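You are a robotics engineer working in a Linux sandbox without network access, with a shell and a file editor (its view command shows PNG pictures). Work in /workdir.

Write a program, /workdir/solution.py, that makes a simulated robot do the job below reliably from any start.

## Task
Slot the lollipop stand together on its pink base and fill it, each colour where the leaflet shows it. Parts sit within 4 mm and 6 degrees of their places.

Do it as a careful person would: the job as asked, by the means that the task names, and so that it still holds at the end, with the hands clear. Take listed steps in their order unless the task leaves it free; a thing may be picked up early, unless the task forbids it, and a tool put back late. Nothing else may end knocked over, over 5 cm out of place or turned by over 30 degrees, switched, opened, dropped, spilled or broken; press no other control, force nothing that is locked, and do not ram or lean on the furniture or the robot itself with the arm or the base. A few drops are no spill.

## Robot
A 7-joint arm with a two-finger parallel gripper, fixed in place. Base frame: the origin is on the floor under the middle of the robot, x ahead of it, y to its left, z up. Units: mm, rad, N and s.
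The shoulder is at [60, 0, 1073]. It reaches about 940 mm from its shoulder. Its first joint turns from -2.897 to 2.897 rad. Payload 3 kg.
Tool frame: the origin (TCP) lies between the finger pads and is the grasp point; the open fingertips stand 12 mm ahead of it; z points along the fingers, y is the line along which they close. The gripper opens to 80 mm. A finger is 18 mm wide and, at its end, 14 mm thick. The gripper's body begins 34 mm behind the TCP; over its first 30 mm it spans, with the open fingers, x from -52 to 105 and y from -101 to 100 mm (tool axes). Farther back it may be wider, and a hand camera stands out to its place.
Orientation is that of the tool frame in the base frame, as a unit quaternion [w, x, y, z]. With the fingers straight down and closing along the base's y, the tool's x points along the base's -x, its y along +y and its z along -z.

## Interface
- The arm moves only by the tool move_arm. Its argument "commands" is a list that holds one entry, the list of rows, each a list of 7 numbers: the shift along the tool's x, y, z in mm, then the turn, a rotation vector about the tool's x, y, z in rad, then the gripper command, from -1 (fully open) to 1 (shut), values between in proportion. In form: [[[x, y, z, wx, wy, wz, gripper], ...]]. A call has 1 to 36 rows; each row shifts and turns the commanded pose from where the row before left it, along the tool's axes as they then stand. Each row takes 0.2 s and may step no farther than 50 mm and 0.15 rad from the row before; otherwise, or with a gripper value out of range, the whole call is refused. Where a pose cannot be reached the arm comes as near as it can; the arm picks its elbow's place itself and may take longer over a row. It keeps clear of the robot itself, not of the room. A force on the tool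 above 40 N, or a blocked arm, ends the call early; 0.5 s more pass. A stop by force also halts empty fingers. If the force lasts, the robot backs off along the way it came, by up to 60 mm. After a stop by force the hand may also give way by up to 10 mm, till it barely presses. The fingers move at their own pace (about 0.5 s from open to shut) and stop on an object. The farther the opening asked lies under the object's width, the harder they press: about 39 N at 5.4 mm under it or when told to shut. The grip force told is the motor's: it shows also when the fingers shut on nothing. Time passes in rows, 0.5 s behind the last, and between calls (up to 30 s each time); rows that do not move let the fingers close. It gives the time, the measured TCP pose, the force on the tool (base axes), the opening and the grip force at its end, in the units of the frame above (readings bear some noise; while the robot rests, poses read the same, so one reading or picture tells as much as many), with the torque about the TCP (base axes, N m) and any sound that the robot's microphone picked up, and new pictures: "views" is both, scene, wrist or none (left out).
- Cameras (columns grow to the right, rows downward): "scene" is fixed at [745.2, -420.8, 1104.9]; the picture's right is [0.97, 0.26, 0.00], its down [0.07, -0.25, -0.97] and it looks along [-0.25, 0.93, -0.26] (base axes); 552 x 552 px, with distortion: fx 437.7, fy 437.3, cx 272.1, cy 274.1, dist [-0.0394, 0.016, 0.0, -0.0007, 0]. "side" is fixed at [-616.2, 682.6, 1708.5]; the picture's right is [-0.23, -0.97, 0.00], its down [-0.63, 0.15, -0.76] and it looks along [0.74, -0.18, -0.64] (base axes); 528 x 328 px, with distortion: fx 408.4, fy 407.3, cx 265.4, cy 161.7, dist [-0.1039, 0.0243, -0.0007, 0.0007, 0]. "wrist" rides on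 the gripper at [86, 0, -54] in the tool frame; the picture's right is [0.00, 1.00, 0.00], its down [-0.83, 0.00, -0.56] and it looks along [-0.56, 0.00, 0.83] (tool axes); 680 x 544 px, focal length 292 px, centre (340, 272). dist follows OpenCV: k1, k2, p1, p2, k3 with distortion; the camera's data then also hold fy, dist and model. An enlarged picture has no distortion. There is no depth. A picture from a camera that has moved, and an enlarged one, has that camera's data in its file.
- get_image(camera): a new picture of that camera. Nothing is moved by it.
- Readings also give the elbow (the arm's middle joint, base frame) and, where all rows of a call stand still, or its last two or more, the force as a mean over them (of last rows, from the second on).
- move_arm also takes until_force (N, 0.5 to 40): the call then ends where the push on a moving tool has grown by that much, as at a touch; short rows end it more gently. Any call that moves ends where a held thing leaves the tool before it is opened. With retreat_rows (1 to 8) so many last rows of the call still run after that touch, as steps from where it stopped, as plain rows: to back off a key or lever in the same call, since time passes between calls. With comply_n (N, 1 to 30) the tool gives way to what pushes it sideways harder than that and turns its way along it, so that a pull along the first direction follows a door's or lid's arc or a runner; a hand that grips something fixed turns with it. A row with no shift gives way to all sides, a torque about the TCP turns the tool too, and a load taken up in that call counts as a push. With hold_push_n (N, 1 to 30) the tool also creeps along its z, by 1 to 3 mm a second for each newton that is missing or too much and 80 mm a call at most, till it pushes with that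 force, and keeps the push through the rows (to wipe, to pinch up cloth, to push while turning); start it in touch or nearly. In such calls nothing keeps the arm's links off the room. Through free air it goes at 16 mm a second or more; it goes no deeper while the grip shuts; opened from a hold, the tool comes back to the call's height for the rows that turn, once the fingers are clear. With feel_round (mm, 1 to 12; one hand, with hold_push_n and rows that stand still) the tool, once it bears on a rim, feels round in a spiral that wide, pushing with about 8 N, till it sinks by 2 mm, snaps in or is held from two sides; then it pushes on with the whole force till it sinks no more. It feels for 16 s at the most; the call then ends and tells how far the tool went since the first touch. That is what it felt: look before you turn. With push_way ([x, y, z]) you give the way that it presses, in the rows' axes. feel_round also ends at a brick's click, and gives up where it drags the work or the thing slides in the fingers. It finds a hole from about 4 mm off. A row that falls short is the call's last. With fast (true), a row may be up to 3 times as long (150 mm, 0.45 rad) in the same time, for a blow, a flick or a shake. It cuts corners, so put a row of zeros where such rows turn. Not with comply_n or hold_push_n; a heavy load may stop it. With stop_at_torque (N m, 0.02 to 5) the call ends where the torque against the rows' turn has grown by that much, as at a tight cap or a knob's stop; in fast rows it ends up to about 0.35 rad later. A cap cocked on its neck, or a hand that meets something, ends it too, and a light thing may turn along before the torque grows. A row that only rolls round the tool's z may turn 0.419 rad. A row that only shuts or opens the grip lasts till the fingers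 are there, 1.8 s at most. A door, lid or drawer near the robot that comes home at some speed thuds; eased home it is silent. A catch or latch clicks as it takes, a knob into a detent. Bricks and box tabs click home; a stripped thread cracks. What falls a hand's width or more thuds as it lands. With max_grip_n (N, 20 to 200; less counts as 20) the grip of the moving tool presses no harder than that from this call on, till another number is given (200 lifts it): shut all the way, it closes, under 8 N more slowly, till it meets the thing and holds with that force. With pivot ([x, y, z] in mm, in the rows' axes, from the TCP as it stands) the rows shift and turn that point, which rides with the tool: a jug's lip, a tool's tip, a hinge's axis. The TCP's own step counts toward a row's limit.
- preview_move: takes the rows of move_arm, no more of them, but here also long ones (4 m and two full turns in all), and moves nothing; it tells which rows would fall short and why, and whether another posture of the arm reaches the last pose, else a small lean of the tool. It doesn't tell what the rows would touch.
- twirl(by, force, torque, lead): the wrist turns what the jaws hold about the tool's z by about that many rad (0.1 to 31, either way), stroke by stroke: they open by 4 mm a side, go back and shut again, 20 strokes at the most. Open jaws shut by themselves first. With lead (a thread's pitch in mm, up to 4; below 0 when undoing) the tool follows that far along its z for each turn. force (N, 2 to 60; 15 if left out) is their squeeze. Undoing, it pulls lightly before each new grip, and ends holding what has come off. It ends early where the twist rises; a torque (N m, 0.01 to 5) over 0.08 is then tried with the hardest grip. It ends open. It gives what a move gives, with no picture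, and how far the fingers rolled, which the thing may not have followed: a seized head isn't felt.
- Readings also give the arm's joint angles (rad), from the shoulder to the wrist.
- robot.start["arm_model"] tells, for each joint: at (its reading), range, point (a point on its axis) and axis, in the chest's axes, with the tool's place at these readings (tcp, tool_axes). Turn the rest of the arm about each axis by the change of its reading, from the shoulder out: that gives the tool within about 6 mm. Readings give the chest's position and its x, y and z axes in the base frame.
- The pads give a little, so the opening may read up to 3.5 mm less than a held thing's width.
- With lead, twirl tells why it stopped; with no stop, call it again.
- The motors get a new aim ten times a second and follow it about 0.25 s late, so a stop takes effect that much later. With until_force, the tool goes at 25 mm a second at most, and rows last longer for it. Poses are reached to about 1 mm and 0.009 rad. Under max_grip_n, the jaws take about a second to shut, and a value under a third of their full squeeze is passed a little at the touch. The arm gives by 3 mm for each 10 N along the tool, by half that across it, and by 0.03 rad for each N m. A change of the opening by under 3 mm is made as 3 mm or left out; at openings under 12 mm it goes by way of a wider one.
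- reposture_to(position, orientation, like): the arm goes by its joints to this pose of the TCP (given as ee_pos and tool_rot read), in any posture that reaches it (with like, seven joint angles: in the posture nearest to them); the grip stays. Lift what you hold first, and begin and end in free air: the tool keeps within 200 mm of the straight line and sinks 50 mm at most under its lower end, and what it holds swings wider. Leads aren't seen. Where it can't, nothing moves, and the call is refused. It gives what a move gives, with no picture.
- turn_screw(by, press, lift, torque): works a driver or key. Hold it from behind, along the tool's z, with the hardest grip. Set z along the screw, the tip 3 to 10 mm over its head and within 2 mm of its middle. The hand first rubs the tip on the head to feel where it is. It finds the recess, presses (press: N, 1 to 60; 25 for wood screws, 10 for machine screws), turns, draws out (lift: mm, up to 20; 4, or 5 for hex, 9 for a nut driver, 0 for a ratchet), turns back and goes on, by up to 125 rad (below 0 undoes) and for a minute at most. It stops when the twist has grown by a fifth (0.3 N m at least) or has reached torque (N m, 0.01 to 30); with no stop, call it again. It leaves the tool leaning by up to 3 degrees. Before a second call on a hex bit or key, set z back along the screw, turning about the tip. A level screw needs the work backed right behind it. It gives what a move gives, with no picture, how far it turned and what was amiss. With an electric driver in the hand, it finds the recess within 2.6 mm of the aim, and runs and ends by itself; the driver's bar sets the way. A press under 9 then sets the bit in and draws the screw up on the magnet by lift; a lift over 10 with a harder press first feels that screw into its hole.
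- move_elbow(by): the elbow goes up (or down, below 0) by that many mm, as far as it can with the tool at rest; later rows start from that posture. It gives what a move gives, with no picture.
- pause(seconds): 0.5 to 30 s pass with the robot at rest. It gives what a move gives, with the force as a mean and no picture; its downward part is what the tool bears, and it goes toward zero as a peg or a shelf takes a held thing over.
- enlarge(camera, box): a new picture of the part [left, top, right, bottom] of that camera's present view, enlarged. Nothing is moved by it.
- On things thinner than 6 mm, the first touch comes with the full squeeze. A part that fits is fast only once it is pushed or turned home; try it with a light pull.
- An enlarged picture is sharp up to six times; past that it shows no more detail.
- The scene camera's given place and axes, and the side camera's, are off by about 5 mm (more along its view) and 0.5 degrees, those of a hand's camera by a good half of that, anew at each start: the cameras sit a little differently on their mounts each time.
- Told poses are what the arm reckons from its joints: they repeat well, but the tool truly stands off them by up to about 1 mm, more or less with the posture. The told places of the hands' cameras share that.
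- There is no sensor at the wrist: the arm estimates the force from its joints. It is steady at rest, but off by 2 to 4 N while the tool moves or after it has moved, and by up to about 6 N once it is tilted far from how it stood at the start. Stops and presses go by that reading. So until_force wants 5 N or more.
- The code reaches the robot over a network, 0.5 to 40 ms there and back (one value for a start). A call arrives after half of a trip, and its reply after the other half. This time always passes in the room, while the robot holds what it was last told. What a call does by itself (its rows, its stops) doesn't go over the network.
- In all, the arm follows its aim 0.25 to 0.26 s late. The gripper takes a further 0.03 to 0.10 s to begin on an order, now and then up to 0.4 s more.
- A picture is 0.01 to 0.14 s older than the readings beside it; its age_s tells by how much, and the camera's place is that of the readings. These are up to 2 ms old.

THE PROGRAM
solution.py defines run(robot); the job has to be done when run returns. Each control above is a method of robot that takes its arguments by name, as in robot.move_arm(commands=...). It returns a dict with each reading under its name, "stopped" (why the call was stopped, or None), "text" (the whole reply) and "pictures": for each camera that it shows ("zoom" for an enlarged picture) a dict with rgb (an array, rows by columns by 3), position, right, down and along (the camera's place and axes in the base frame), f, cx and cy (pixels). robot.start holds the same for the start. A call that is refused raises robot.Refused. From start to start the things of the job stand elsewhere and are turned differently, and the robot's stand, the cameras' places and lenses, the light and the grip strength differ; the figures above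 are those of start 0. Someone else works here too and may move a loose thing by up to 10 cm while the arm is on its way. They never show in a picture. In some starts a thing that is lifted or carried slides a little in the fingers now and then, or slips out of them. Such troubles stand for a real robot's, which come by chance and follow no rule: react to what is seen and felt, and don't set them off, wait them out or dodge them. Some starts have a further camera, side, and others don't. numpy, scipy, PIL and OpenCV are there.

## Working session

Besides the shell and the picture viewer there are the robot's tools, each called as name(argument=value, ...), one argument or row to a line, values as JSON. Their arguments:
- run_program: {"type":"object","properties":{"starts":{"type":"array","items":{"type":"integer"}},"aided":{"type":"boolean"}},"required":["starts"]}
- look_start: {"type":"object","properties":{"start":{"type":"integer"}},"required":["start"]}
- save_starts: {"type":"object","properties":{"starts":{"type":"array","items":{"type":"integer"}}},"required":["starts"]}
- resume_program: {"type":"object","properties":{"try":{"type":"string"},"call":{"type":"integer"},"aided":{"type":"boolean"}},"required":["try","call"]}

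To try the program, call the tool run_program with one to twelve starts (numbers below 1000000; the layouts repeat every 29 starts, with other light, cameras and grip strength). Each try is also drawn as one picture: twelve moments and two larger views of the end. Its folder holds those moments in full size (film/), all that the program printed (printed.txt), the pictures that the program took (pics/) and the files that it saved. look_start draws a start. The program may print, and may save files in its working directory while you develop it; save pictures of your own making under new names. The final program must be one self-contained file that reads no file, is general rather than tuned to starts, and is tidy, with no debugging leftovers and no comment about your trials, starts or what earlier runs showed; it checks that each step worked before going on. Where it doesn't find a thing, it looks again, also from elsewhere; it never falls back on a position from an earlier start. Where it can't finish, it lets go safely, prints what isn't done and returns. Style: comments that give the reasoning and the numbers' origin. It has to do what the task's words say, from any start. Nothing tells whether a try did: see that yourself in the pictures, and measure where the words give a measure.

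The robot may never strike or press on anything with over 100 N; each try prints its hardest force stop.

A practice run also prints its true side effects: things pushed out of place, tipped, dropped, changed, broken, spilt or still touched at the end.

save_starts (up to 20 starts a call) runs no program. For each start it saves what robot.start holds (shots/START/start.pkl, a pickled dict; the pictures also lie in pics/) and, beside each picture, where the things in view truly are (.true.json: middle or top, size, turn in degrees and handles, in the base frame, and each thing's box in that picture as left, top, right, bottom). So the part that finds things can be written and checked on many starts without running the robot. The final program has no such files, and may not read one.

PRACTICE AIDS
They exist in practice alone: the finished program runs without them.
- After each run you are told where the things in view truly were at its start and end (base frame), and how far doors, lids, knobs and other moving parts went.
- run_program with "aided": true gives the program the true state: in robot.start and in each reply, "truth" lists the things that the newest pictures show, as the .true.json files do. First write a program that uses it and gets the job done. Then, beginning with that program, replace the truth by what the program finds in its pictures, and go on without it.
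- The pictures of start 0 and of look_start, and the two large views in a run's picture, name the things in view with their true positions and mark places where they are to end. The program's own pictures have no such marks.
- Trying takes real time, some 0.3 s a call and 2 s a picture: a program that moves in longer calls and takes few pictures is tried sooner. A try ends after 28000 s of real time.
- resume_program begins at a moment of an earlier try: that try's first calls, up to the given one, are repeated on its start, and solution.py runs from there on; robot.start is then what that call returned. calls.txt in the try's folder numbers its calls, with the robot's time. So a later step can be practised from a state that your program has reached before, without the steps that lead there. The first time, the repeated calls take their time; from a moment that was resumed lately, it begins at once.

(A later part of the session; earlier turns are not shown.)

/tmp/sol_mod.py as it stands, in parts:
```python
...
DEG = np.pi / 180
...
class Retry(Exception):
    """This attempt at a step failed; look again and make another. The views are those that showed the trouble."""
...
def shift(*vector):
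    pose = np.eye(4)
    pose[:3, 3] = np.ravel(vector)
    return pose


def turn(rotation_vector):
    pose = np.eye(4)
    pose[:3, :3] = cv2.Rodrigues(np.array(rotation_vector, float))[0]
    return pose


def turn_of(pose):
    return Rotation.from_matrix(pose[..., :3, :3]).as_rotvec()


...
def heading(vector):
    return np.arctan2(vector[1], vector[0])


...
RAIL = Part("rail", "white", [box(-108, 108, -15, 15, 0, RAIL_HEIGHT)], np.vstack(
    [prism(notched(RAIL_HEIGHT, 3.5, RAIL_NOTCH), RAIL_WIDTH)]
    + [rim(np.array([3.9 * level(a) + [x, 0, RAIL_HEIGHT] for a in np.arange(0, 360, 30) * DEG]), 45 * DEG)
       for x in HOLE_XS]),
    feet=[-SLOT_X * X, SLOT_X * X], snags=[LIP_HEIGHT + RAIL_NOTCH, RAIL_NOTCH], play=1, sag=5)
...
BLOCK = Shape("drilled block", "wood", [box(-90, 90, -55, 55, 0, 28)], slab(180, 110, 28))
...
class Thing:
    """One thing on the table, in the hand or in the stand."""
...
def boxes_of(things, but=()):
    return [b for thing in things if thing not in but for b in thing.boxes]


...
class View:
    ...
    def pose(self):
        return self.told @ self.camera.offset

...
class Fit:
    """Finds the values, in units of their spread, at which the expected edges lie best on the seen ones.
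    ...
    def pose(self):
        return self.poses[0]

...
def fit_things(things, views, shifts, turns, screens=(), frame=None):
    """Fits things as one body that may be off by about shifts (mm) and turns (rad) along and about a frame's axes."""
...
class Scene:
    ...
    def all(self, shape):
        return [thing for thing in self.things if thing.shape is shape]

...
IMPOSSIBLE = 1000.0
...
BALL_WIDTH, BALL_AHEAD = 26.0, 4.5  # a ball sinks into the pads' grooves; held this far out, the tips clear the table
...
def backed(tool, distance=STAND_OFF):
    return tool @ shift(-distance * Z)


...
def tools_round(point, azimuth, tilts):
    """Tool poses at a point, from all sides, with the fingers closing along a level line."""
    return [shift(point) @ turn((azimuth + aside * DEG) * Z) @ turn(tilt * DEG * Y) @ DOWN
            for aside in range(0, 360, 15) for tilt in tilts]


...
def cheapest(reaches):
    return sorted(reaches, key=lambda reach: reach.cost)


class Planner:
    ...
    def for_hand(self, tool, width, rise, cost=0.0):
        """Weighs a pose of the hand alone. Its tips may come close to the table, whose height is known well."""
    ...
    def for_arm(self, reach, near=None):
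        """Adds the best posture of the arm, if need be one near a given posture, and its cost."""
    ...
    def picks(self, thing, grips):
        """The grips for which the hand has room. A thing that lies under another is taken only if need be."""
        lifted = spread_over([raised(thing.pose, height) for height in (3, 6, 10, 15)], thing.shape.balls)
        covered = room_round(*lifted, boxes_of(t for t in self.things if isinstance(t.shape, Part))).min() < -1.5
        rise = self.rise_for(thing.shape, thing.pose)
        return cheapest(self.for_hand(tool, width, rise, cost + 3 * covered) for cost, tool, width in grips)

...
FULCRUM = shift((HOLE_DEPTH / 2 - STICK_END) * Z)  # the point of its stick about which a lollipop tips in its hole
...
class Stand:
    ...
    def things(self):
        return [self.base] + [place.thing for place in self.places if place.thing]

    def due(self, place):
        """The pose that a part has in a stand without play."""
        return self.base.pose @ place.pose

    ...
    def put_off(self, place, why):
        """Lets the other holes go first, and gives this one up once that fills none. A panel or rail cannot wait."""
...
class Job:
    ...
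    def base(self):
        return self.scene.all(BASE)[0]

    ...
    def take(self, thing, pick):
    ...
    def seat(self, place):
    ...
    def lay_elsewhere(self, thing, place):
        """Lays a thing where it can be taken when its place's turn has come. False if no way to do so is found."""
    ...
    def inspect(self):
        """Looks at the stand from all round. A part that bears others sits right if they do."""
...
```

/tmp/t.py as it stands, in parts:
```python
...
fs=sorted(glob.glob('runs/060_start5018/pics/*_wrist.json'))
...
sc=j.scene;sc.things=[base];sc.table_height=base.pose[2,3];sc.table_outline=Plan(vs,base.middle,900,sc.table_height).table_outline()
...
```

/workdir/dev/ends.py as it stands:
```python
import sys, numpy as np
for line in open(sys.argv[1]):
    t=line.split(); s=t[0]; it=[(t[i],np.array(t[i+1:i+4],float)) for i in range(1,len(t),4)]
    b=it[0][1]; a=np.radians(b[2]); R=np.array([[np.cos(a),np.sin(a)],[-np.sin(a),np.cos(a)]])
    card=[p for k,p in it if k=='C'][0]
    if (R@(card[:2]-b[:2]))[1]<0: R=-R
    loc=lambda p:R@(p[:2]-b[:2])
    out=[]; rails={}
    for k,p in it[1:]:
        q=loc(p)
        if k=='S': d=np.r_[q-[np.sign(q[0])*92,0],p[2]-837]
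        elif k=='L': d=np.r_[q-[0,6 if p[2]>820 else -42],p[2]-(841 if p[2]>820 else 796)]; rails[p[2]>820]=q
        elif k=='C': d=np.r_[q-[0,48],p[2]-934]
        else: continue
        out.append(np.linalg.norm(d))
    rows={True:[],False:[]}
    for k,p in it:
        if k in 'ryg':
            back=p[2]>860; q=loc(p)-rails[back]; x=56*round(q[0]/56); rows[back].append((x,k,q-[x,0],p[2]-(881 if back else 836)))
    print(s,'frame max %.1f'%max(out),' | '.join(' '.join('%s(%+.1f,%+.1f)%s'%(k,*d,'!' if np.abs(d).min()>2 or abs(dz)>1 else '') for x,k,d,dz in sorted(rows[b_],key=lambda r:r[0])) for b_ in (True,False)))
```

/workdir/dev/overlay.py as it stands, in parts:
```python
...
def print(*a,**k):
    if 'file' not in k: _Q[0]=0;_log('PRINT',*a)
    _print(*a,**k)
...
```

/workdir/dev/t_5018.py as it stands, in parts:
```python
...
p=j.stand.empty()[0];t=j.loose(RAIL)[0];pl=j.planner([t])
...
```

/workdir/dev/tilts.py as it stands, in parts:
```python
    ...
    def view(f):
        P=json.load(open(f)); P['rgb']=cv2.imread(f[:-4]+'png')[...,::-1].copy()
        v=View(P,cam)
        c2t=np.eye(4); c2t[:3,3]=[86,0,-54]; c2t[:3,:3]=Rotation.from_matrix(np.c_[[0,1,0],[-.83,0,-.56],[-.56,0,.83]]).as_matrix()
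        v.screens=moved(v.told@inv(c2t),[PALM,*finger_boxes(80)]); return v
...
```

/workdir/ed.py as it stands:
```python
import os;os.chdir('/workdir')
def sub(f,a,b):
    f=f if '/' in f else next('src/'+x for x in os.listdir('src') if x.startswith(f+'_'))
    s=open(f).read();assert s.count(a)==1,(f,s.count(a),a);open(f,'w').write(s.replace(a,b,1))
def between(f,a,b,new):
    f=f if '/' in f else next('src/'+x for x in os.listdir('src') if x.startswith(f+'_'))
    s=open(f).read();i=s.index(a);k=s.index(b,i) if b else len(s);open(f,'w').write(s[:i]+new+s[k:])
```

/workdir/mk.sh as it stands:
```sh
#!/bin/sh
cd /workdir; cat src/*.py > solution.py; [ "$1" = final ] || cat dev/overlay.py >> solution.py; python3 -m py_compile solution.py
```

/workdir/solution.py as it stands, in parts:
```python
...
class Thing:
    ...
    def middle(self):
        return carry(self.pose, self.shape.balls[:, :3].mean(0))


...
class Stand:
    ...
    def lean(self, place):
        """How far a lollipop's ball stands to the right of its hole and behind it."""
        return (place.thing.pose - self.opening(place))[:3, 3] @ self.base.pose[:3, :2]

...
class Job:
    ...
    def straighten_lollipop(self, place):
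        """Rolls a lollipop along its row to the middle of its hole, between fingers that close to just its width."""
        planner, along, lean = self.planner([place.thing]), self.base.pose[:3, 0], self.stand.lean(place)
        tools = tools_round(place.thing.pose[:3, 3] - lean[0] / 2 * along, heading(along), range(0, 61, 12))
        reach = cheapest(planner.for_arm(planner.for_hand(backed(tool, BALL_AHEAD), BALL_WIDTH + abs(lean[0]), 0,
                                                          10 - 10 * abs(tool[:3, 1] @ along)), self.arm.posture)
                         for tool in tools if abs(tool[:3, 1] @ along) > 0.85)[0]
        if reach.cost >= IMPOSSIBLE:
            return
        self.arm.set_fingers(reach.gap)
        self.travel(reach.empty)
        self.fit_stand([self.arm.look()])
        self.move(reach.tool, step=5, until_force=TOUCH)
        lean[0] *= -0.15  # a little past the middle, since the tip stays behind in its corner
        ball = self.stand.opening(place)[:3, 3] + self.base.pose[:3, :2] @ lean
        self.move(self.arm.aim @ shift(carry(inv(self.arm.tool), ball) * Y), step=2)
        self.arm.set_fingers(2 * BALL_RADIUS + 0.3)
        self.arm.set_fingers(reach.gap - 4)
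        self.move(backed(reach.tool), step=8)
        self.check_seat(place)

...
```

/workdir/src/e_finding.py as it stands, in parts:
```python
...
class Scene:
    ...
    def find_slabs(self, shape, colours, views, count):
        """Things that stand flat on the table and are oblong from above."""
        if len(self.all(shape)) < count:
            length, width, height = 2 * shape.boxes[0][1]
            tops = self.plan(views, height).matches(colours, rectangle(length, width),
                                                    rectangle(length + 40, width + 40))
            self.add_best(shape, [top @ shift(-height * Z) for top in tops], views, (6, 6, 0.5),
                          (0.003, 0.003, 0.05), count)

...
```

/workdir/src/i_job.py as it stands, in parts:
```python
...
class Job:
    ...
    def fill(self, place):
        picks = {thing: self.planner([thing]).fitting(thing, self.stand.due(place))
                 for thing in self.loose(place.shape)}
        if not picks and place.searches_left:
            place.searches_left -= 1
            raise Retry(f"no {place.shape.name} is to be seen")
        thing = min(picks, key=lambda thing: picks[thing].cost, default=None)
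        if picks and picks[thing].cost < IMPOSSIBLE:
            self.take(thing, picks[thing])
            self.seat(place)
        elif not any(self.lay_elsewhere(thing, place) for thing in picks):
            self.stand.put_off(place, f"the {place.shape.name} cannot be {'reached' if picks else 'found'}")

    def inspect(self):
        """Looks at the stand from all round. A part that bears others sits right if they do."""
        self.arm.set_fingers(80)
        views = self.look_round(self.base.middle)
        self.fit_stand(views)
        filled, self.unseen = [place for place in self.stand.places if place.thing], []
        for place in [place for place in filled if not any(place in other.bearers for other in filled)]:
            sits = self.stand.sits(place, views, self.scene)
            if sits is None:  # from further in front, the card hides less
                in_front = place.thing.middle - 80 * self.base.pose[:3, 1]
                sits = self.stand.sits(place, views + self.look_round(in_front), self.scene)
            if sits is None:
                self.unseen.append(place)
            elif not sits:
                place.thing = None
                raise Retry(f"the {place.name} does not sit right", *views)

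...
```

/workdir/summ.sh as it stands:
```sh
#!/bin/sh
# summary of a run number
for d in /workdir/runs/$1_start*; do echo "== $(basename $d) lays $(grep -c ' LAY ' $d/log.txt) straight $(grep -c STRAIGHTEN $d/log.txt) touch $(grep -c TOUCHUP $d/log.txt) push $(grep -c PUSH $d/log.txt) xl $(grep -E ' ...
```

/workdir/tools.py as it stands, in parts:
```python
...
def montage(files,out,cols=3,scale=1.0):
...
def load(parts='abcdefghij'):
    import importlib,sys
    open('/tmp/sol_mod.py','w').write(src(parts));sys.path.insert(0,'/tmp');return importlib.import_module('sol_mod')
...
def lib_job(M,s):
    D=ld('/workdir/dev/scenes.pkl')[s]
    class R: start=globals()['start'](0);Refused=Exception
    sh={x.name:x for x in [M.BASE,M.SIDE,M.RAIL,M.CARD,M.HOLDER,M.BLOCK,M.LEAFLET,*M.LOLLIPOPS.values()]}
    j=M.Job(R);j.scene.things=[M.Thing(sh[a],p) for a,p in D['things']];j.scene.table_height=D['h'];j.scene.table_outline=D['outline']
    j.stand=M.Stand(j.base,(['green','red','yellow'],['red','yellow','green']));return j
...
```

View /workdir/v/m.png

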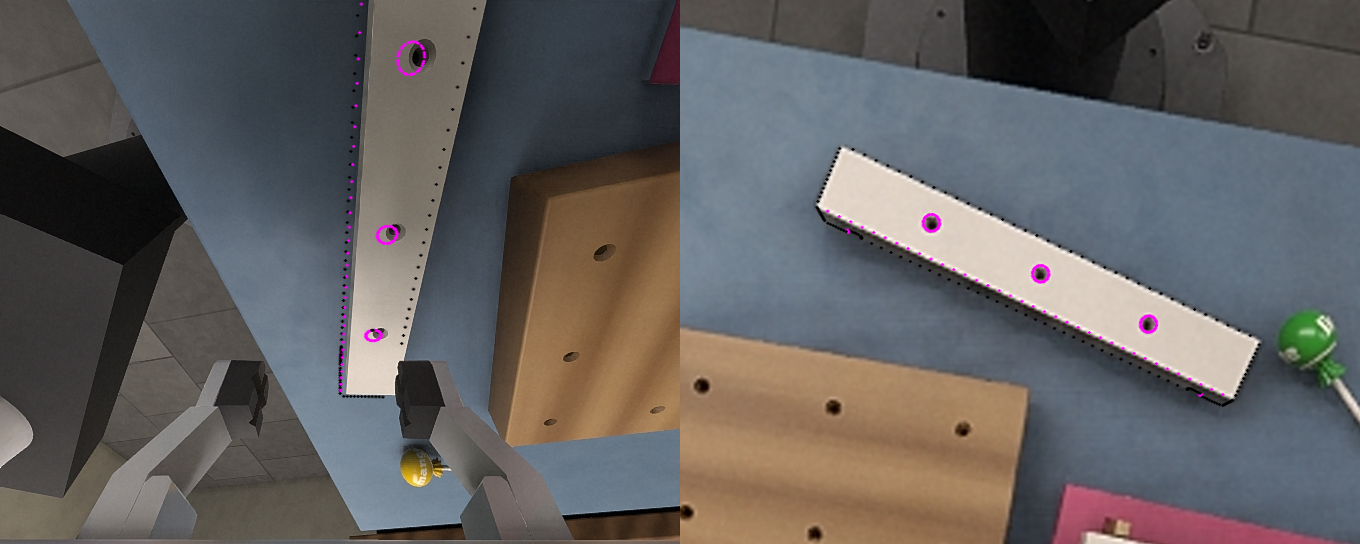

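```bash
cd /workdir && cp dev/t_5018.py /tmp/t.py && sed -i '/^j.stand=Stand/,$d' /tmp/t.py && cat >> /tmp/t.py <<'E'
print(cam.offset[:3,3],turn_of(cam.offset)/DEG,[f[-14:-11] for f in fs[:13]])
for v in vs:
    print(v.pose[:3,3],end=' ')
    for t in [base]+sc.all(RAIL)+sc.all(BLOCK):
        f=fit_things([t],[v],(3,3,.01),(.0001,.0001,.01),boxes_of(sc.things,[t]));print((f.pose-t.pose)[:2,3].round(1),'%.2f'%f.support,end=' ')
    print()
ths=[base]+sc.all(RAIL)+sc.all(BLOCK)
for t in ths: print(t.middle)
def cal2(camera,things,views):
    def arrange(values):
        camera.offset=shift(values[:3]*[3,3,4])@turn(values[3:6]*.006)
        return [shift(6*x,6*y,6*values[6])@t.pose@turn(0.04*a*Z) for t,(x,y,a) in zip(things,values[7:].reshape(-1,3))]
    return Fit([t.shape for t in things],views,arrange,7+3*len(things),boxes_of(sc.things,things))
f=cal2(cam,ths,vs);print(f.share,f.support,cam.offset[:3,3],turn_of(cam.offset)/DEG,[p[:3,3] for p in f.poses])
E
python3 /tmp/t.py old; for f in runs/04[36]*/log.txt runs/05[78]*/log.txt; do grep -m1 -A1 ' TAKE rail' $f | tail -1 | sed 's/.*sup/sup/'; done | cut -c1-120 | head -30
```

```text
[] 741.0068082867062
[ 3.2  -1.71  3.66] [-0.3   0.12 -0.61] ['000', '002', '005', '006', '009', '011', '013', '017', '021', '024', '029', '034', '037']
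[ 444.84  116.27 1162.09] [-0.5  0.2] 0.98 [-6.3  3.5] 1.00 [0. 0.] 0.00 [-0.7  0.5] 0.98 
[ 359.67  269.17 1162.17] [-0.2  0. ] 0.70 [-0.3  0.1] 0.64 [-1.2  0.2] 1.00 [-0.2  0.5] 1.00 
[ 218.06  370.73 1161.88] [-0.2  0.1] 0.76 [-0.1 -0.3] 1.00 [-0.1  0.1] 1.00 [-0.7  0.3] 0.75 
[  46.2   402.98 1161.36] [ 0.4 -0.2] 0.95 [-0.3 -0.5] 0.96 [0.7 0.1] 0.71 [ 0.2 -0.6] 1.00 
[ 132.    557.65 1169.56] [ 0.3 -0.3] 1.00 [ 0.5 -1.6] 0.99 [-0.1  0.1] 0.70 [ 0.9 -1. ] 1.00 
[ 267.81  485.74 1188.6 ] [ 0.1 -0. ] 1.00 [0.6 0.6] 0.64 [ 0.5 -0.4] 0.69 [0.4 0.3] 0.99 
[ 414.66  427.37 1169.65] [-0.2  0.3] 0.78 [-0.2  0.7] 0.93 [-2.4  1.5] 0.73 [-1.   1.1] 0.63 
[281.45 536.05 753.01]
[270.52 246.74 751.65]
[-18.37 589.45 752.31]
[394.28 325.4  754.01]
0.8938916876574308 0.7601538936574921 [ 2.59 -0.13  4.63] [-0.05  0.21 -0.59] [array([281.32, 536.12, 740.47]), array([270.47, 246.71, 740.12]), array([-18.51, 589.45, 740.78]), array([394.02, 325.78, 739.48])]
sup 1.00 col 0.98 n 133 d [ 0.9 -0.6  0.4] [-0.2 -0.2 -0. ] err [ 0.2 -0.9 -0.1] 0
sup 1.00 col 0.96 n 241 d [ 0.5 -0.1 -0.4] [ 0.2 -0.   0. ] err [-0.4  0.1 -0.8] 0
sup 0.95 col 0.97 n 241 d [ 0.5 -0.1  0.2] [-0.   0.1  0. ] err [-0.4  0.4  0.1] 0
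sup 1.00 col 0.99 n 241 d [ 0.7 -0.9 -0.2] [-0.  -0.  -0.1] err [ 0.9 -0.1  1. ] 0
sup 0.95 col 1.00 n 241 d [-1.2 -0.3 -0. ] [ 0.  -0.1 -0. ] err [-0.6  1.8  0.2] 0
sup 1.00 col 1.00 n 241 d [ 0.7 -0.6 -0.3] [ 0.1 -0.   0. ] err [ 0.9  0.  -0.4] 0
sup 1.00 col 0.91 n 241 d [-0.6  0.5  0.2] [-0.1 -0.2 -0.1] err [-0.4  0.9  1. ] 0
sup 1.00 col 1.00 n 241 d [-0.7  1.6 -0.7] [-0.2 -0.2  0. ] err [ 0.6  2.  -0.2] 0
sup 1.00 col 0.96 n 241 d [0.3 0.2 0. ] [-0.2  0.1 -0.1] err [-0.3  0.1  0.3] 0
sup 1.00 col 1.00 n 241 d [ 0.9  0.4 -0.7] [-0.1  0.1 -0.1] err [ 0.1  0.2 -0.2] 0
sup 1.00 col 1.00 n 241 d [-0.3 -0.8  0.2] [0.1 0.  0. ] err [ 0.2 -0.3 -0.6] 0
sup 1.00 col 1.00 n 241 d [ 0.8 -0.6 -0.1] [0.1 0.1 0.1] err [-0.2 -0.   1.1] 0
sup 1.00 col 1.00 n 241 d [ 0.1  0.1 -0.1] [-0.  -0.2  0. ] err [ 1.  -0.7  0.3] 0
sup 1.00 col 0.91 n 241 d [-0.2  0.4 -0.5] [ 0.  0. -0.] err [ 0.7 -0.   0.5] 0
sup 0.83 col 0.99 n 241 d [-0.6 -0.2 -0.7] [-0.3  0.2  0. ] err [-0.3 -1.1 -0.8] 0
sup 1.00 col 1.00 n 241 d [0.8 0.5 0.1] [0.1 0.1 0. ] err [ 1.2  0.2 -1. ] 0
sup 0.97 col 0.92 n 241 d [-0.1  0.2  0. ] [ 0. -0. -0.] err [-0.3  0.1 -0.5] 0
sup 0.94 col 0.94 n 241 d [-0.1 -0.  -0.4] [-0.1 -0.  -0. ] err [-0.5  1.2  0.3] 0
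sup 1.00 col 0.92 n 241 d [ 0.6 -0.2  0.1] [ 0.  -0.2 -0. ] err [ 0.2 -0.9  0.2] 0
sup 0.76 col 0.99 n 241 d [ 0.5 -1.9 -1. ] [-0.1 -0.1  0. ] err [-0.2 -1.5  0.2] 0
sup 1.00 col 1.00 n 133 d [ 0.1 -0.6  0.4] [-0.2 -0.1  0.1] err [-0.4 -0.4  1.1] 0
sup 0.89 col 1.00 n 241 d [ 0.5  0.2 -0.2] [-0.  -0.1 -0.1] err [1.3 1.2 1.7] 0
sup 0.86 col 0.96 n 241 d [ 0.2 -0.1 -0.3] [-0.1 -0.  -0.1] err [ 0.2 -0.3  0.4] 0
sup 1.00 col 1.00 n 241 d [ 0.1 -0.1  0.2] [-0.  -0.1  0. ] err [-1.  -0.2  0.7] 0
sup 1.00 col 1.00 n 241 d [ 0.5 -0.6 -0.2] [ 0.1 -0.1 -0.1] err [ 0.8 -1.8 -0.3] 0
sup 1.00 col 1.00 n 241 d [ 0.8 -0.9  0.4] [0. 0. 0.] err [ 0.2 -0.4  0.6] 0
sup 1.00 col 0.90 n 241 d [ 1.1 -0.1  0.1] [-0.1  0.  -0.1] err [-0.1  0.6  0.6] 0
sup 1.00 col 0.83 n 241 d [-0.4 -0.5  0.1] [ 0.   0.1 -0.1] err [-0.4 -0.6 -0.7] 0
sup 0.97 col 0.91 n 241 d [0.3 0.  0.1] [-0.2  0.1 -0.1] err [-0.6  0.7 -0.6] 0
```

```bash
cd /workdir && python3 - <<'E'
from ed import *
between('i','''        if not picks and place.searches_left:''','''    def inspect(self):''','''        thing = min(picks, key=lambda thing: picks[thing].cost, default=None)
        if picks and picks[thing].cost < IMPOSSIBLE:
            self.take(thing, picks[thing])
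            self.seat(place)
        elif not any(self.lay_elsewhere(thing, place) for thing in picks):
            why = f"the {place.shape.name} cannot be {'reached' if picks else 'found'}"
            if place.searches_left:
                place.searches_left -= 1
                for thing in picks:  # it may only have been seen wrongly
                    self.scene.things.remove(thing)
                raise Retry(why)
            self.stand.put_off(place, why)

''')
sub('e','''        """Things that stand flat on the table and are oblong from above."""
        if len(self.all(shape)) < count:
''','''        """Things that stand flat on the table and are oblong from above. Close views are left out: they can disagree
        with the far ones by 3 mm, which is many pixels to them."""
        views = [view for view in views if view.pose[2, 3] > self.table_height + 300]
        if views and len(self.all(shape)) < count:
''')
E
./mk.sh; python3 dev/lint.py; python3 dev/t_5018.py new | tail -4
cat > ends/060.txt <<'E'
5017 B 501 665 -142 S 428 608 837 S 572 722 837 L 496 671 841 L 526 633 796 C 471 703 934 r 495 673 881 y 524 635 836 g 451 638 881 g 569 670 836 r 481 599 836 y 536 706 881
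5019 B 400 499 -46 S 336 565 837 S 464 433 837 L 405 504 841 L 370 470 796 C 435 534 934 r 407 506 881 y 372 473 836 g 411 433 836 g 367 547 881 r 334 512 836 y 445 467 881
5021 B 399 555 -47 S 336 623 837 S 462 488 837 L 404 560 841 L 369 527 796 C 434 588 934 r 406 562 881 y 444 521 881 g 409 489 836 g 369 602 881 r 332 571 836 y 371 529 836
5022 B 553 372 -49 S 494 442 837 S 614 302 837 L 559 377 841 L 522 345 796 C 591 403 934 r 561 379 881 y 525 347 836 g 560 306 836 g 526 420 881 r 487 389 836 y 597 337 881
5023 B 524 496 -38 S 452 554 837 S 597 440 837 L 528 502 841 L 499 464 796 C 554 535 934 r 457 501 836 y 501 466 836 g 487 539 881 g 544 433 836 r 530 504 881 y 573 471 881
5024 B 559 361 -45 S 494 426 837 S 624 296 837 L 564 366 841 L 530 332 796 C 593 395 934 r 566 368 881 y 605 329 881 g 526 408 881 g 571 294 836 r 493 373 836 y 532 334 836
5025 B 433 566 36 S 358 513 837 S 507 621 837 L 429 572 841 L 457 534 796 C 404 605 934 r 427 575 881 y 456 536 836 g 382 543 881 g 501 570 836 r 410 504 836 y 477 604 881
5026 B 508 601 52 S 450 529 837 S 565 673 837 L 540 576 796 L 503 605 841 C 470 630 934 r 501 608 881 y 543 573 836 g 578 618 836 g 464 563 881 r 504 534 836 y 535 651 881
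E
python3 dev/ends.py ends/060.txt; OMP_NUM_THREADS=1 python3 dev/tilts.py 060; tail -8 dev/tilts.py
```

```text
unused {'rim'}
unknown attr set()
long [] lines 2144
green lollipop [495.55 328.88 747.99] [-0.11  0.98  0.15]
rail [256.93 309.95 751.92] [ 0. -0.  1.]
green lollipop [163.63 451.14 748.47] [ 0.1  -0.98  0.15]
[0.0, 0.0, 0.2, 0.2, 0.5, 0.5, 0.6, 0.7, 0.7, 0.7] 0.9340710603178318
5017 frame max 1.8 g(+0.2,+1.7) r(+0.4,+2.2) y(-2.9,+3.0)! | r(-0.4,+0.9) y(-0.3,+2.8) g(+0.7,+2.7)
5019 frame max 1.7 g(-1.3,+2.5) r(-0.0,+2.8) y(-1.6,+3.1) | r(+0.8,+3.3) y(-0.8,+3.5) g(-0.9,+3.8)
5021 frame max 1.1 g(+1.4,+3.0) r(-0.1,+2.8) y(-0.2,+2.7) | r(-1.4,+2.9) y(-0.1,+2.8) g(-0.9,+3.3)
5022 frame max 1.8 g(+1.9,+3.3) r(-0.2,+2.8) y(-0.9,+2.4) | r(-0.2,+2.5) y(+0.5,+3.6) g(-1.6,+3.1)
5023 frame max 1.4 g(+0.9,+3.9) r(+0.3,+2.8) y(-1.5,+3.3) | r(+0.1,+3.3) y(+0.3,+2.8) g(-1.5,+3.3)
5024 frame max 1.1 g(-0.6,+2.8) r(+0.0,+2.8) y(-0.8,+2.8) | r(+0.8,+2.8) y(-0.0,+2.8) g(-0.1,+2.1)
5025 frame max 2.1 g(+0.9,+4.2) r(+0.1,+3.6) y(+1.6,-2.3) | r(+0.3,+3.4) y(+0.4,+2.2) g(+0.8,+3.3)
5026 frame max 1.4 g(-1.1,+4.9) r(+1.1,+3.4) y(-0.1,+3.1) | r(+0.7,+2.5) y(-0.5,-4.2) g(+0.5,-4.1)
5017  yb(-4.9,+5.6) rb(+1.3,+6.4) gb(+0.5,+6.0) gf(+0.7,+4.7) yf(+0.2,+6.0) rf(-1.0,+3.4)
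5019  gb(-0.9,+5.6) rb(+0.2,+5.8) yb(-1.7,+6.2) rf(+1.3,+6.4) yf(-1.3,+5.8) gf(-1.6,+6.2)
5021  gb(+2.2,+5.6) rb(-0.1,+6.1) yb(+0.4,+6.1) rf(-1.0,+6.6) yf(+0.4,+6.1) gf(-0.4,+7.2)
5022  yb(-0.5,+6.3) rb(+0.0,+7.1) gb(+2.3,+6.5) gf(-0.9,+6.4) yf(+0.9,+6.9) rf(-0.6,+5.2)
5023  yb(-1.4,+6.0) rb(+0.6,+5.8) gb(+1.8,+6.6) gf(-2.0,+6.0) yf(+0.3,+5.4) rf(+0.4,+6.7)
5024  yb(-1.3,+6.0) rb(-0.5,+5.7) gb(-1.2,+6.3) gf(+0.8,+6.6) yf(+0.3,+7.2) rf(-0.5,+6.9)
5025  yb(+2.5,-5.7) rb(-1.5,+6.3) gb(+0.8,+6.2) gf(+1.1,+6.0) yf(+0.8,+5.8) rf(-0.3,+6.7)
5026  yb(-0.7,+5.8) rb(+1.9,+6.4) gb(-1.1,+6.2) gf(+1.0,-6.0) yf(-1.1,-6.0) rf(+0.2,+5.1)
    if not f.good: cam.offset=np.eye(4); base.pose=pose
    st=Stand(base,(['green','red','yellow'],['red','yellow','green']))
    sc=Scene(); sc.things=[base]; sc.table_height=740
    for p in st.places: p.thing=Thing(p.shape,st.due(p)); sc.things.append(p.thing)
    vs=[view(f) for f in fs[-3:]]; st.fit(vs,sc); out=[]
    for p in st.places[5:]:
        st.sits(p,vs,sc); r=st.sits(p,vs,sc); l=st.lean(p); out.append('%s%s(%+.1f,%+.1f)%s'%(p.name[0],p.name.split()[-2][0],*l,'' if r else '?'))
    print(t[0],'' if f.good else 'uncal',*out)
```

```bash
cd /workdir && python3 - <<'E'
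from tools import *
fs=sorted(glob.glob('runs/060_start5017/pics/*wrist.png'));print(len(fs))
for i,f in enumerate(fs):
    P=json.load(open(f[:-3]+'json'));print(i,[round(x) for x in P['position']],end='; ')
E
```

```text
128
0 [-45, 473, 1039]; 1 [-45, 473, 1039]; 2 [298, 325, 1166]; 3 [298, 325, 1166]; 4 [460, 49, 1166]; 5 [402, 213, 1165]; 6 [279, 338, 1166]; 7 [116, 399, 1166]; 8 [336, 709, 1174]; 9 [375, 483, 1192]; 10 [596, 539, 1174]; 11 [441, 405, 872]; 12 [441, 405, 832]; 13 [442, 404, 862]; 14 [171, 540, 861]; 15 [605, 394, 888]; 16 [612, 389, 849]; 17 [614, 387, 886]; 18 [413, 340, 882]; 19 [215, 674, 990]; 20 [219, 681, 951]; 21 [221, 684, 991]; 22 [473, 704, 994]; 23 [472, 704, 952]; 24 [472, 705, 935]; 25 [482, 713, 994]; 26 [208, 696, 946]; 27 [220, 717, 914]; 28 [227, 726, 957]; 29 [463, 696, 961]; 30 [463, 697, 920]; 31 [463, 697, 901]; 32 [436, 674, 944]; 33 [419, 286, 870]; 34 [419, 286, 829]; 35 [418, 287, 854]; 36 [438, 561, 940]; 37 [437, 562, 873]; 38 [439, 562, 854]; 39 [439, 562, 914]; 40 [289, 576, 870]; 41 [289, 576, 830]; 42 [289, 576, 855]; 43 [408, 599, 1014]; 44 [407, 599, 918]; 45 [408, 600, 900]; 46 [408, 600, 960]; 47 [130, 799, 925]; 48 [130, 799, 887]; 49 [132, 798, 931]; 50 [372, 624, 1082]; 51 [372, 624, 1048]; 52 [372, 624, 1021]; 53 [374, 628, 1049]; 54 [373, 626, 1021]; 55 [376, 628, 1048]; 56 [374, 627, 1021]; 57 [377, 629, 1048]; 58 [373, 626, 1048]; 59 [374, 627, 1021]; 60 [380, 630, 1048]; 61 [379, 631, 1020]; 62 [131, 798, 922]; 63 [48, 756, 1174]; 64 [169, 561, 1192]; 65 [353, 696, 1174]; 66 [453, 579, 1032]; 67 [349, 665, 928]; 68 [350, 665, 890]; 69 [350, 665, 934]; 70 [374, 626, 1083]; 71 [374, 627, 1049]; 72 [374, 627, 1011]; 73 [375, 628, 1072]; 74 [452, 418, 899]; 75 [454, 437, 866]; 76 [454, 446, 898]; 77 [571, 610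, 928]; 78 [570, 610, 901]; 79 [570, 610, 880]; 80 [580, 567, 924]; 81 [502, 273, 901]; 82 [504, 297, 868]; 83 [505, 308, 913]; 84 [524, 573, 942]; 85 [524, 573, 914]; 86 [524, 573, 893]; 87 [532, 538, 944]; 88 [237, 485, 900]; 89 [218, 500, 867]; 90 [210, 507, 901]; 91 [478, 539, 943]; 92 [478, 539, 916]; 93 [478, 540, 894]; 94 [485, 504, 944]; 95 [548, 206, 901]; 96 [573, 202, 869]; 97 [584, 201, 903]; 98 [603, 571, 898]; 99 [602, 572, 870]; 100 [602, 571, 850]; 101 [613, 535, 899]; 102 [696, 418, 899]; 103 [710, 406, 863]; 104 [718, 401, 896]; 105 [553, 539, 882]; 106 [553, 538, 860]; 107 [554, 537, 839]; 108 [563, 495, 885]; 109 [620, 551, 901]; 110 [614, 573, 868]; 111 [611, 584, 901]; 112 [482, 496, 900]; 113 [475, 498, 899]; 114 [475, 498, 872]; 115 [475, 498, 868]; 116 [475, 496, 848]; 117 [489, 457, 894]; 118 [333, 695, 1173]; 119 [370, 471, 1192]; 120 [592, 524, 1173]; 121 [474, 701, 1056]; 122 [473, 701, 1056]; 123 [430, 665, 1054]; 124 [431, 666, 1054]; 125 [334, 696, 1173]; 126 [370, 470, 1192]; 127 [594, 524, 1173]; 
```

```bash
cd /workdir && python3 - <<'E'
from tools import *
fs=sorted(glob.glob('runs/060_start5017/pics/*wrist.png'))
montage([fs[i] for i in (49,51,52,54,56,61,62,71,72,121,122,124)],'v/m.png',3,0.65)
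E
```

```text
(no output)
```

View /workdir/v/m.png

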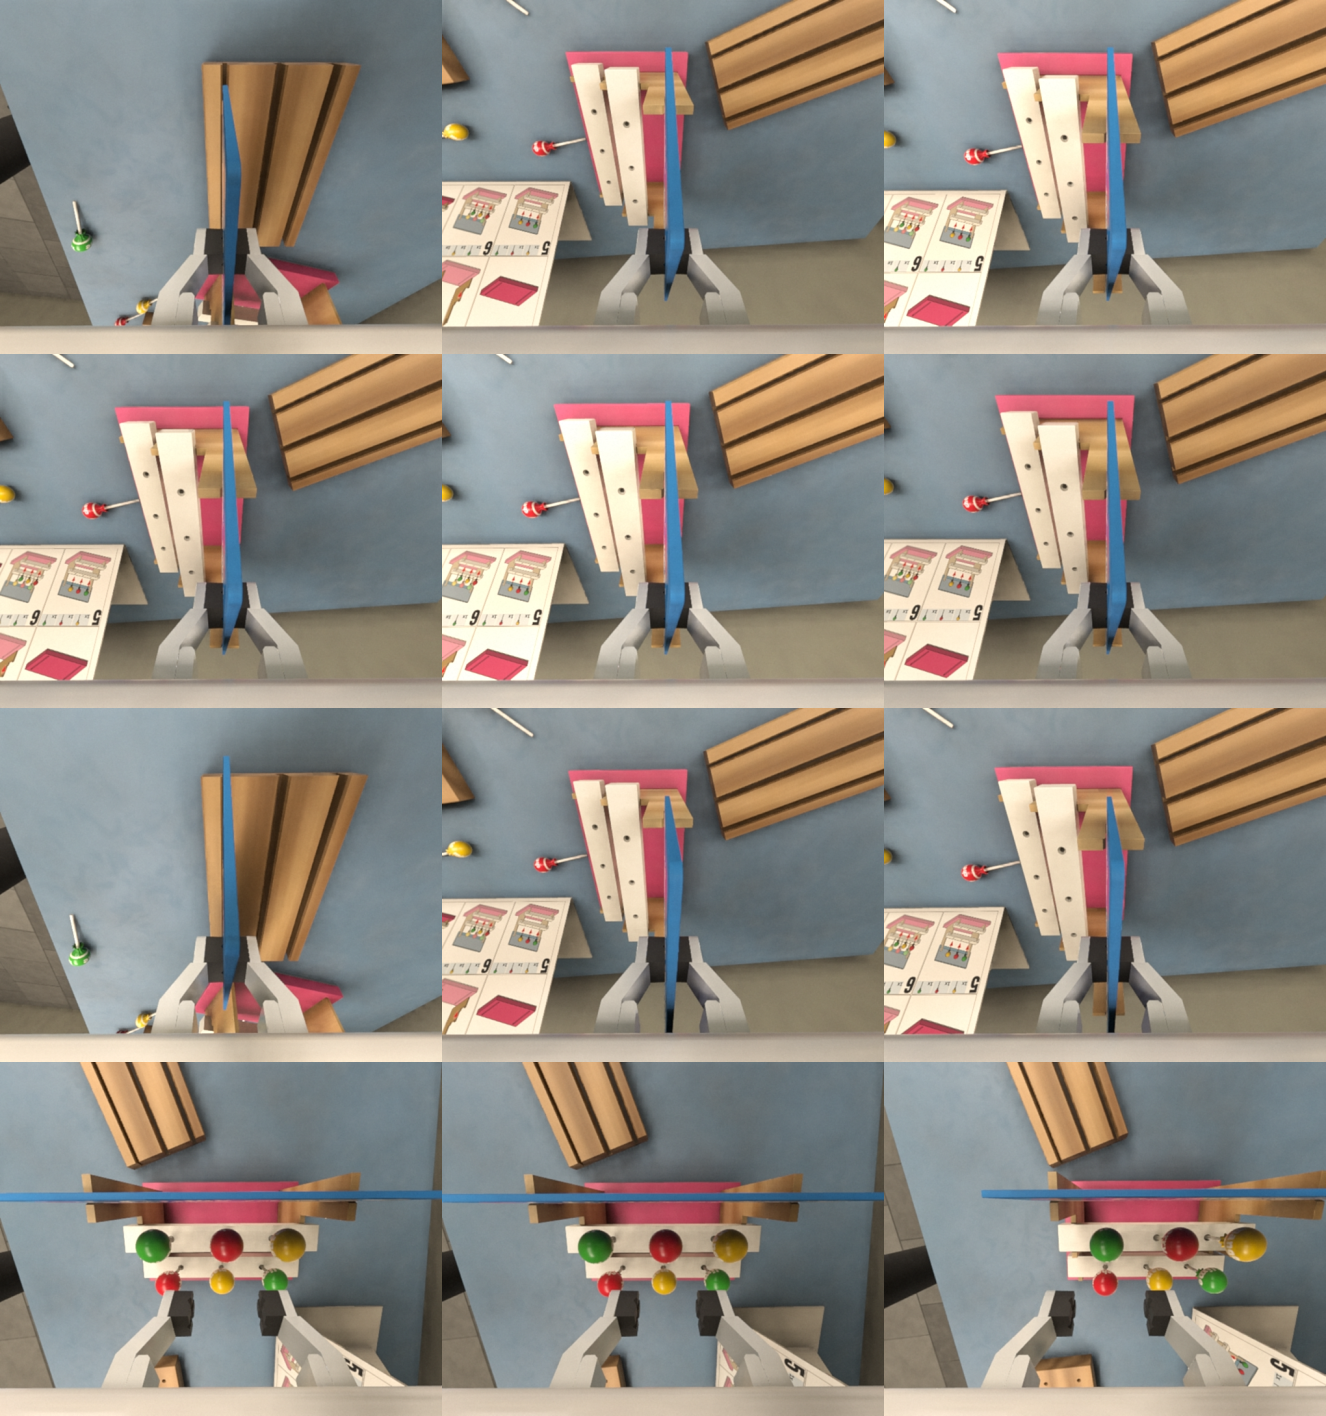

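```bash
cd /workdir && cat > dev/t_reach.py <<'E'
import sys;sys.path.insert(0,'/workdir')
from tools import *
import time
M=load();from sol_mod import *
for s in map(int,sys.argv[1:]):
    j=lib_job(M,s);j.scene.things=[t for t in j.scene.things if not isinstance(t.shape,Part)]
    for p in j.stand.places: p.thing=Thing(p.shape,j.stand.due(p));j.scene.things.append(p.thing)
    for p in j.stand.places[5:]: p.thing.pose=p.thing.pose@FULCRUM@turn(-5*DEG*X)@inv(FULCRUM)
    out=[];t0=time.time()
    for p in j.stand.places[5:]:
        planner,along=j.planner([p.thing]),j.base.pose[:3,0];o=[]
        for rolls in ((0,),(-15,15,-30,30)):
            if o and o[0]<3: break
            tools=[t@turn(r*DEG*X) for t in tools_round(p.thing.pose[:3,3],heading(along),range(0,61,12)) for r in rolls]
            o.append(cheapest(planner.for_arm(planner.for_hand(backed(tool,BALL_AHEAD),BALL_WIDTH+5,0,10-10*abs(tool[:3,1]@along))) for tool in tools if abs(tool[:3,1]@along)>.85)[0].cost)
        out.append('/'.join('%.1f'%x for x in o))
    print(s,*out,'%.0f s'%(time.time()-t0),flush=True)
E
export OMP_NUM_THREADS=1; python3 dev/t_reach.py $(seq 0 14) > /tmp/a.txt & OMP_NUM_THREADS=1 python3 /workdir/dev/t_reach.py $(seq 15 28) > /tmp/b.txt; wait; cat /tmp/a.txt /tmp/b.txt
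```

```text
0 4.9/3.1 1.0 0.8 3.7/3.0 1.0 0.8 3 s
1 0.4 0.4 0.4 0.5 0.4 0.4 2 s
2 0.4 0.4 0.4 0.5 0.5 0.6 1 s
3 0.6 0.6 0.6 0.6 0.6 0.6 1 s
4 0.5 0.5 0.5 0.5 0.5 0.5 1 s
5 0.5 0.5 0.4 0.6 0.7 0.7 1 s
6 0.6 0.5 0.5 0.6 0.6 0.6 2 s
7 0.5 0.5 0.4 0.5 0.6 0.7 3 s
8 0.7 0.6 0.5 0.8 0.6 0.5 2 s
9 2.7 0.8 0.7 3.3/2.9 1.0 0.8 2 s
10 0.9 0.7 0.6 1.0 0.8 0.6 1 s
11 0.4 0.4 0.4 0.6 0.7 0.7 1 s
12 0.5 0.5 0.4 0.5 0.5 0.6 1 s
13 0.5 0.4 0.4 0.5 0.5 0.4 1 s
14 0.4 0.4 0.4 0.4 0.6 0.6 1 s
15 0.5 0.5 0.5 0.6 0.7 0.7 2 s
16 0.7 0.6 0.5 0.8 0.7 0.6 1 s
17 0.5 0.5 0.5 0.7 0.8 0.7 2 s
18 0.5 0.5 0.4 0.5 0.5 0.4 2 s
19 0.4 0.4 0.4 0.5 0.6 0.7 2 s
20 0.5 0.5 0.5 0.7 0.6 0.7 2 s
21 0.5 0.5 0.5 0.5 0.5 0.6 2 s
22 0.4 0.4 0.4 0.6 0.6 0.6 1 s
23 0.5 0.5 0.5 0.5 0.7 0.8 1 s
24 0.4 0.4 0.4 0.5 0.6 0.6 1 s
25 0.4 0.4 0.4 0.7 0.6 0.7 1 s
26 0.6 0.5 0.4 0.7 0.6 0.5 1 s
27 1.0 0.7 0.6 3.1/2.5 0.9 0.7 2 s
28 1.0 0.8 0.6 3.2/1.9 0.9 0.7 1 s
```

```bash
cd /workdir && python3 - <<'E'
from ed import *
sub('i','''        tools = tools_round(place.thing.pose[:3, 3] - lean[0] / 2 * along, heading(along), range(0, 61, 12))
''','''        tools = tools_round(place.thing.pose[:3, 3] - lean[0] / 2 * along, heading(along), range(0, 61, 12))
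        tools += [tool @ turn(roll * DEG * X) for tool in tools for roll in (-30, -15, 15, 30)]  # for a far hole
''')
E
./mk.sh; python3 dev/lint.py; cat >> solution.py <<'E'
_le=Stand.leans
Stand.leans=lambda s,p:_le(s,p) or (norm(s.base.middle[:2])>800 and p in(s.places[5],s.places[8]) and p.nudges_left==4)
E
```

```text
unused {'rim'}
unknown attr set()
long [] lines 2145
```

run_program(
  starts=[5017,5018,5020],
  aided=true,
)

```text
start 5017: the program ran to its end; ended at 740 s after 522 calls; force stops 0; side effects: none; picture: runs/061_start5017/film.png
truly, at the start (base frame, mm): stand base middle [501.0, 665.0, 752.0], turned -142.0 degrees; stepped side middle [229.0, 790.0, 833.0], turned -31.0 degrees; stepped side middle [320.0, 787.0, 833.0], turned 149.0 degrees; drilled rail middle [182.0, 617.0, 751.0], turned -21.0 degrees; drilled rail middle [372.0, 390.0, 751.0], turned 115.0 degrees; header card middle [240.0, 732.0, 792.0], turned -31.0 degrees; red lollipop middle [503.0, 303.0, 748.0], turned -5.0 degrees; yellow lollipop middle [704.0, 412.0, 748.0], turned -129.0 degrees; green lollipop middle [438.0, 458.0, 748.0], turned -178.0 degrees; green lollipop middle [580.0, 201.0, 748.0], turned -98.0 degrees; red lollipop middle [597.0, 572.0, 748.0], turned 46.0 degrees; yellow lollipop middle [527.0, 427.0, 748.0], turned 100.0 degrees; panel holder middle [263.0, 770.0, 753.0], turned -31.0 degrees
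truly, at the end (base frame, mm): stand base middle [501.0, 665.0, 752.0], turned -142.0 degrees; stepped side middle [428.0, 608.0, 837.0], turned 128.0 degrees; stepped side middle [572.0, 722.0, 837.0], turned 128.0 degrees; drilled rail middle [496.0, 671.0, 841.0], turned -142.0 degrees; drilled rail middle [526.0, 633.0, 796.0], turned 39.0 degrees; header card middle [471.0, 703.0, 934.0], turned 38.0 degrees; red lollipop middle [495.0, 674.0, 881.0], turned -174.0 degrees; yellow lollipop middle [525.0, 636.0, 836.0], turned 162.0 degrees; green lollipop middle [450.0, 638.0, 881.0], turned 176.0 degrees; green lollipop middle [568.0, 670.0, 836.0], turned -176.0 degrees; red lollipop middle [481.0, 601.0, 836.0], turned 166.0 degrees; yellow lollipop middle [538.0, 708.0, 881.0], turned -147.0 degrees; drilled block middle [608.0, 325.0, 754.0], turned -45.0 degrees; leaflet middle [874.0, 514.0, 873.0], turned -51.0 degrees
Trying again: the rail is not where it was
t 740.2 calls 522 pics 163 cpu 82

start 5018: the program ran to its end; ended at 898 s after 621 calls; force stops 0; side effects: none; picture: runs/061_start5018/film.png
truly, at the start (base frame, mm): stand base middle [283.0, 536.0, 752.0], turned -48.0 degrees; stepped side middle [91.0, 779.0, 833.0], turned -11.0 degrees; stepped side middle [178.0, 808.0, 833.0], turned 169.0 degrees; drilled rail middle [-17.0, 590.0, 751.0], turned 132.0 degrees; drilled rail middle [272.0, 247.0, 751.0], turned -58.0 degrees; header card middle [122.0, 729.0, 792.0], turned -11.0 degrees; red lollipop middle [612.0, 358.0, 748.0], turned 59.0 degrees; yellow lollipop middle [76.0, 490.0, 748.0], turned 35.0 degrees; green lollipop middle [497.0, 340.0, 748.0], turned -172.0 degrees; green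 lollipop middle [212.0, 436.0, 748.0], turned -132.0 degrees; red lollipop middle [505.0, 452.0, 748.0], turned 58.0 degrees; yellow lollipop middle [445.0, 149.0, 748.0], turned -84.0 degrees; drilled block middle [396.0, 325.0, 754.0], turned -45.0 degrees
truly, at the end (base frame, mm): stand base middle [283.0, 536.0, 752.0], turned -48.0 degrees; stepped side middle [222.0, 605.0, 837.0], turned 42.0 degrees; stepped side middle [346.0, 469.0, 837.0], turned 42.0 degrees; drilled rail middle [253.0, 509.0, 796.0], turned 132.0 degrees; drilled rail middle [289.0, 541.0, 841.0], turned -48.0 degrees; header card middle [320.0, 569.0, 934.0], turned -48.0 degrees; red lollipop middle [291.0, 543.0, 881.0], turned 137.0 degrees; yellow lollipop middle [256.0, 510.0, 836.0], turned -164.0 degrees; green lollipop middle [292.0, 471.0, 836.0], turned -146.0 degrees; green lollipop middle [253.0, 586.0, 881.0], turned 125.0 degrees; red lollipop middle [219.0, 552.0, 836.0], turned 84.0 degrees; yellow lollipop middle [328.0, 503.0, 881.0], turned 113.0 degrees; drilled block middle [395.0, 325.0, 754.0], turned -45.0 degrees; leaflet middle [622.0, 606.0, 873.0], turned -48.0 degrees
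Trying again: the header card does not go in
t 897.6 calls 621 pics 183 cpu 76

start 5020: the program ran to its end; ended at 852 s after 606 calls; force stops 0; side effects: none; picture: runs/061_start5020/film.png
truly, at the start (base frame, mm): stand base middle [578.0, 456.0, 752.0], turned -44.0 degrees; stepped side middle [333.0, 643.0, 833.0], turned -13.0 degrees; stepped side middle [421.0, 668.0, 833.0], turned 167.0 degrees; drilled rail middle [221.0, 539.0, 751.0], turned 130.0 degrees; drilled rail middle [503.0, 335.0, 751.0], turned -41.0 degrees; header card middle [362.0, 591.0, 792.0], turned -13.0 degrees; red lollipop middle [671.0, 141.0, 748.0], turned 43.0 degrees; yellow lollipop middle [485.0, 247.0, 749.0], turned 17.0 degrees; green lollipop middle [867.0, 148.0, 748.0], turned 134.0 degrees; green lollipop middle [847.0, 233.0, 748.0], turned 173.0 degrees; red lollipop middle [588.0, 157.0, 748.0], turned 41.0 degrees; yellow lollipop middle [730.0, 370.0, 748.0], turned -74.0 degrees; panel holder middle [372.0, 634.0, 753.0], turned -13.0 degrees
truly, at the end (base frame, mm): stand base middle [578.0, 456.0, 752.0], turned -44.0 degrees; stepped side middle [512.0, 520.0, 837.0], turned 46.0 degrees; stepped side middle [645.0, 393.0, 837.0], turned 46.0 degrees; drilled rail middle [583.0, 462.0, 841.0], turned 136.0 degrees; drilled rail middle [550.0, 427.0, 796.0], turned -44.0 degrees; header card middle [612.0, 491.0, 934.0], turned 136.0 degrees; red lollipop middle [586.0, 464.0, 881.0], turned -81.0 degrees; yellow lollipop middle [552.0, 429.0, 836.0], turned -112.0 degrees; green lollipop middle [592.0, 390.0, 836.0], turned 173.0 degrees; green lollipop middle [545.0, 502.0, 881.0], turned 142.0 degrees; red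 lollipop middle [511.0, 468.0, 836.0], turned 91.0 degrees; yellow lollipop middle [625.0, 426.0, 881.0], turned 154.0 degrees; drilled block middle [714.0, 219.0, 754.0], turned -45.0 degrees
Trying again: something is in the way to the red lollipop
Trying again: the red lollipop is not where it was
t 852.1 calls 606 pics 179 cpu 86
```

```bash
cd /workdir && ./summ.sh 061; grep -hE 'TOUCHUP|TOUCHED| gains' runs/061*/log.txt | cut -c1-150
```

```text
== 061_start5017 lays 3 straight 0 touch 3 push 0 xl 0 surveys 2  [ste 0, ste 0, dri 0, dri 0, hea 0, red 5, yel 5, gre 5, gre 5, red 5, yel 5,]
== 061_start5018 lays 1 straight 1 touch 3 push 0 xl 5 surveys 2  [ste 0, ste 0, dri 0, dri 0, hea 0, red 5, yel 5, gre 5, gre 5, red 5, yel 5,]
== 061_start5020 lays 5 straight 1 touch 1 push 0 xl 0 surveys 3  [ste 0, ste 0, dri 0, dri 0, hea 0, red 5, yel 5, gre 4, gre 5, red 3, yel 5,]
   34 c25  gains [10.  10.6 11.8] cam [-2.   0.9 -3.6] table 740.2 ['y', 'r', 'g', 'g', 'y', 'r']
  656 c469 TOUCHUP yellow lollipop in the back rail [0.3 3.1] (5,)
  674 c480 TOUCHED [1.5 6.5] (5,)
  674 c480 TOUCHUP green lollipop in the front rail [1.1 6.9] (5,)
  686 c489 TOUCHED [1.7 6.7] (5,)
  700 c498 TOUCHUP green lollipop in the back rail [4.6 6.1] (6,)
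  724 c511 TOUCHED [1.3 4.9] (5,)
   32 c23  gains [10.  10.3 10.6] cam [ 3.2 -1.7  3.8] table 741.1 ['g', 'r', 'y', 'r', 'y', 'g']
  792 c560 TOUCHUP green lollipop in the back rail [3.3 5.8] (5,)
  807 c569 TOUCHED [-0.4  5.4] (5,)
  807 c569 TOUCHUP red lollipop in the back rail [-4.9  5.9] (7,)
  820 c578 TOUCHED [0.5 5.4] (5,)
  856 c596 TOUCHUP yellow lollipop in the back rail [6.1 6.3] (7,)
  873 c606 TOUCHED [-1.2  5.7] (5,)
   32 c25  gains [10.  10.5 12.5] cam [-3.5 -2.2 -0.3] table 740.2 ['y', 'r', 'g', 'g', 'y', 'r']
  810 c581 TOUCHUP red lollipop in the back rail [5.7 5.9] (7,)
  828 c592 TOUCHED [-0.7  6.9] (5,)
```

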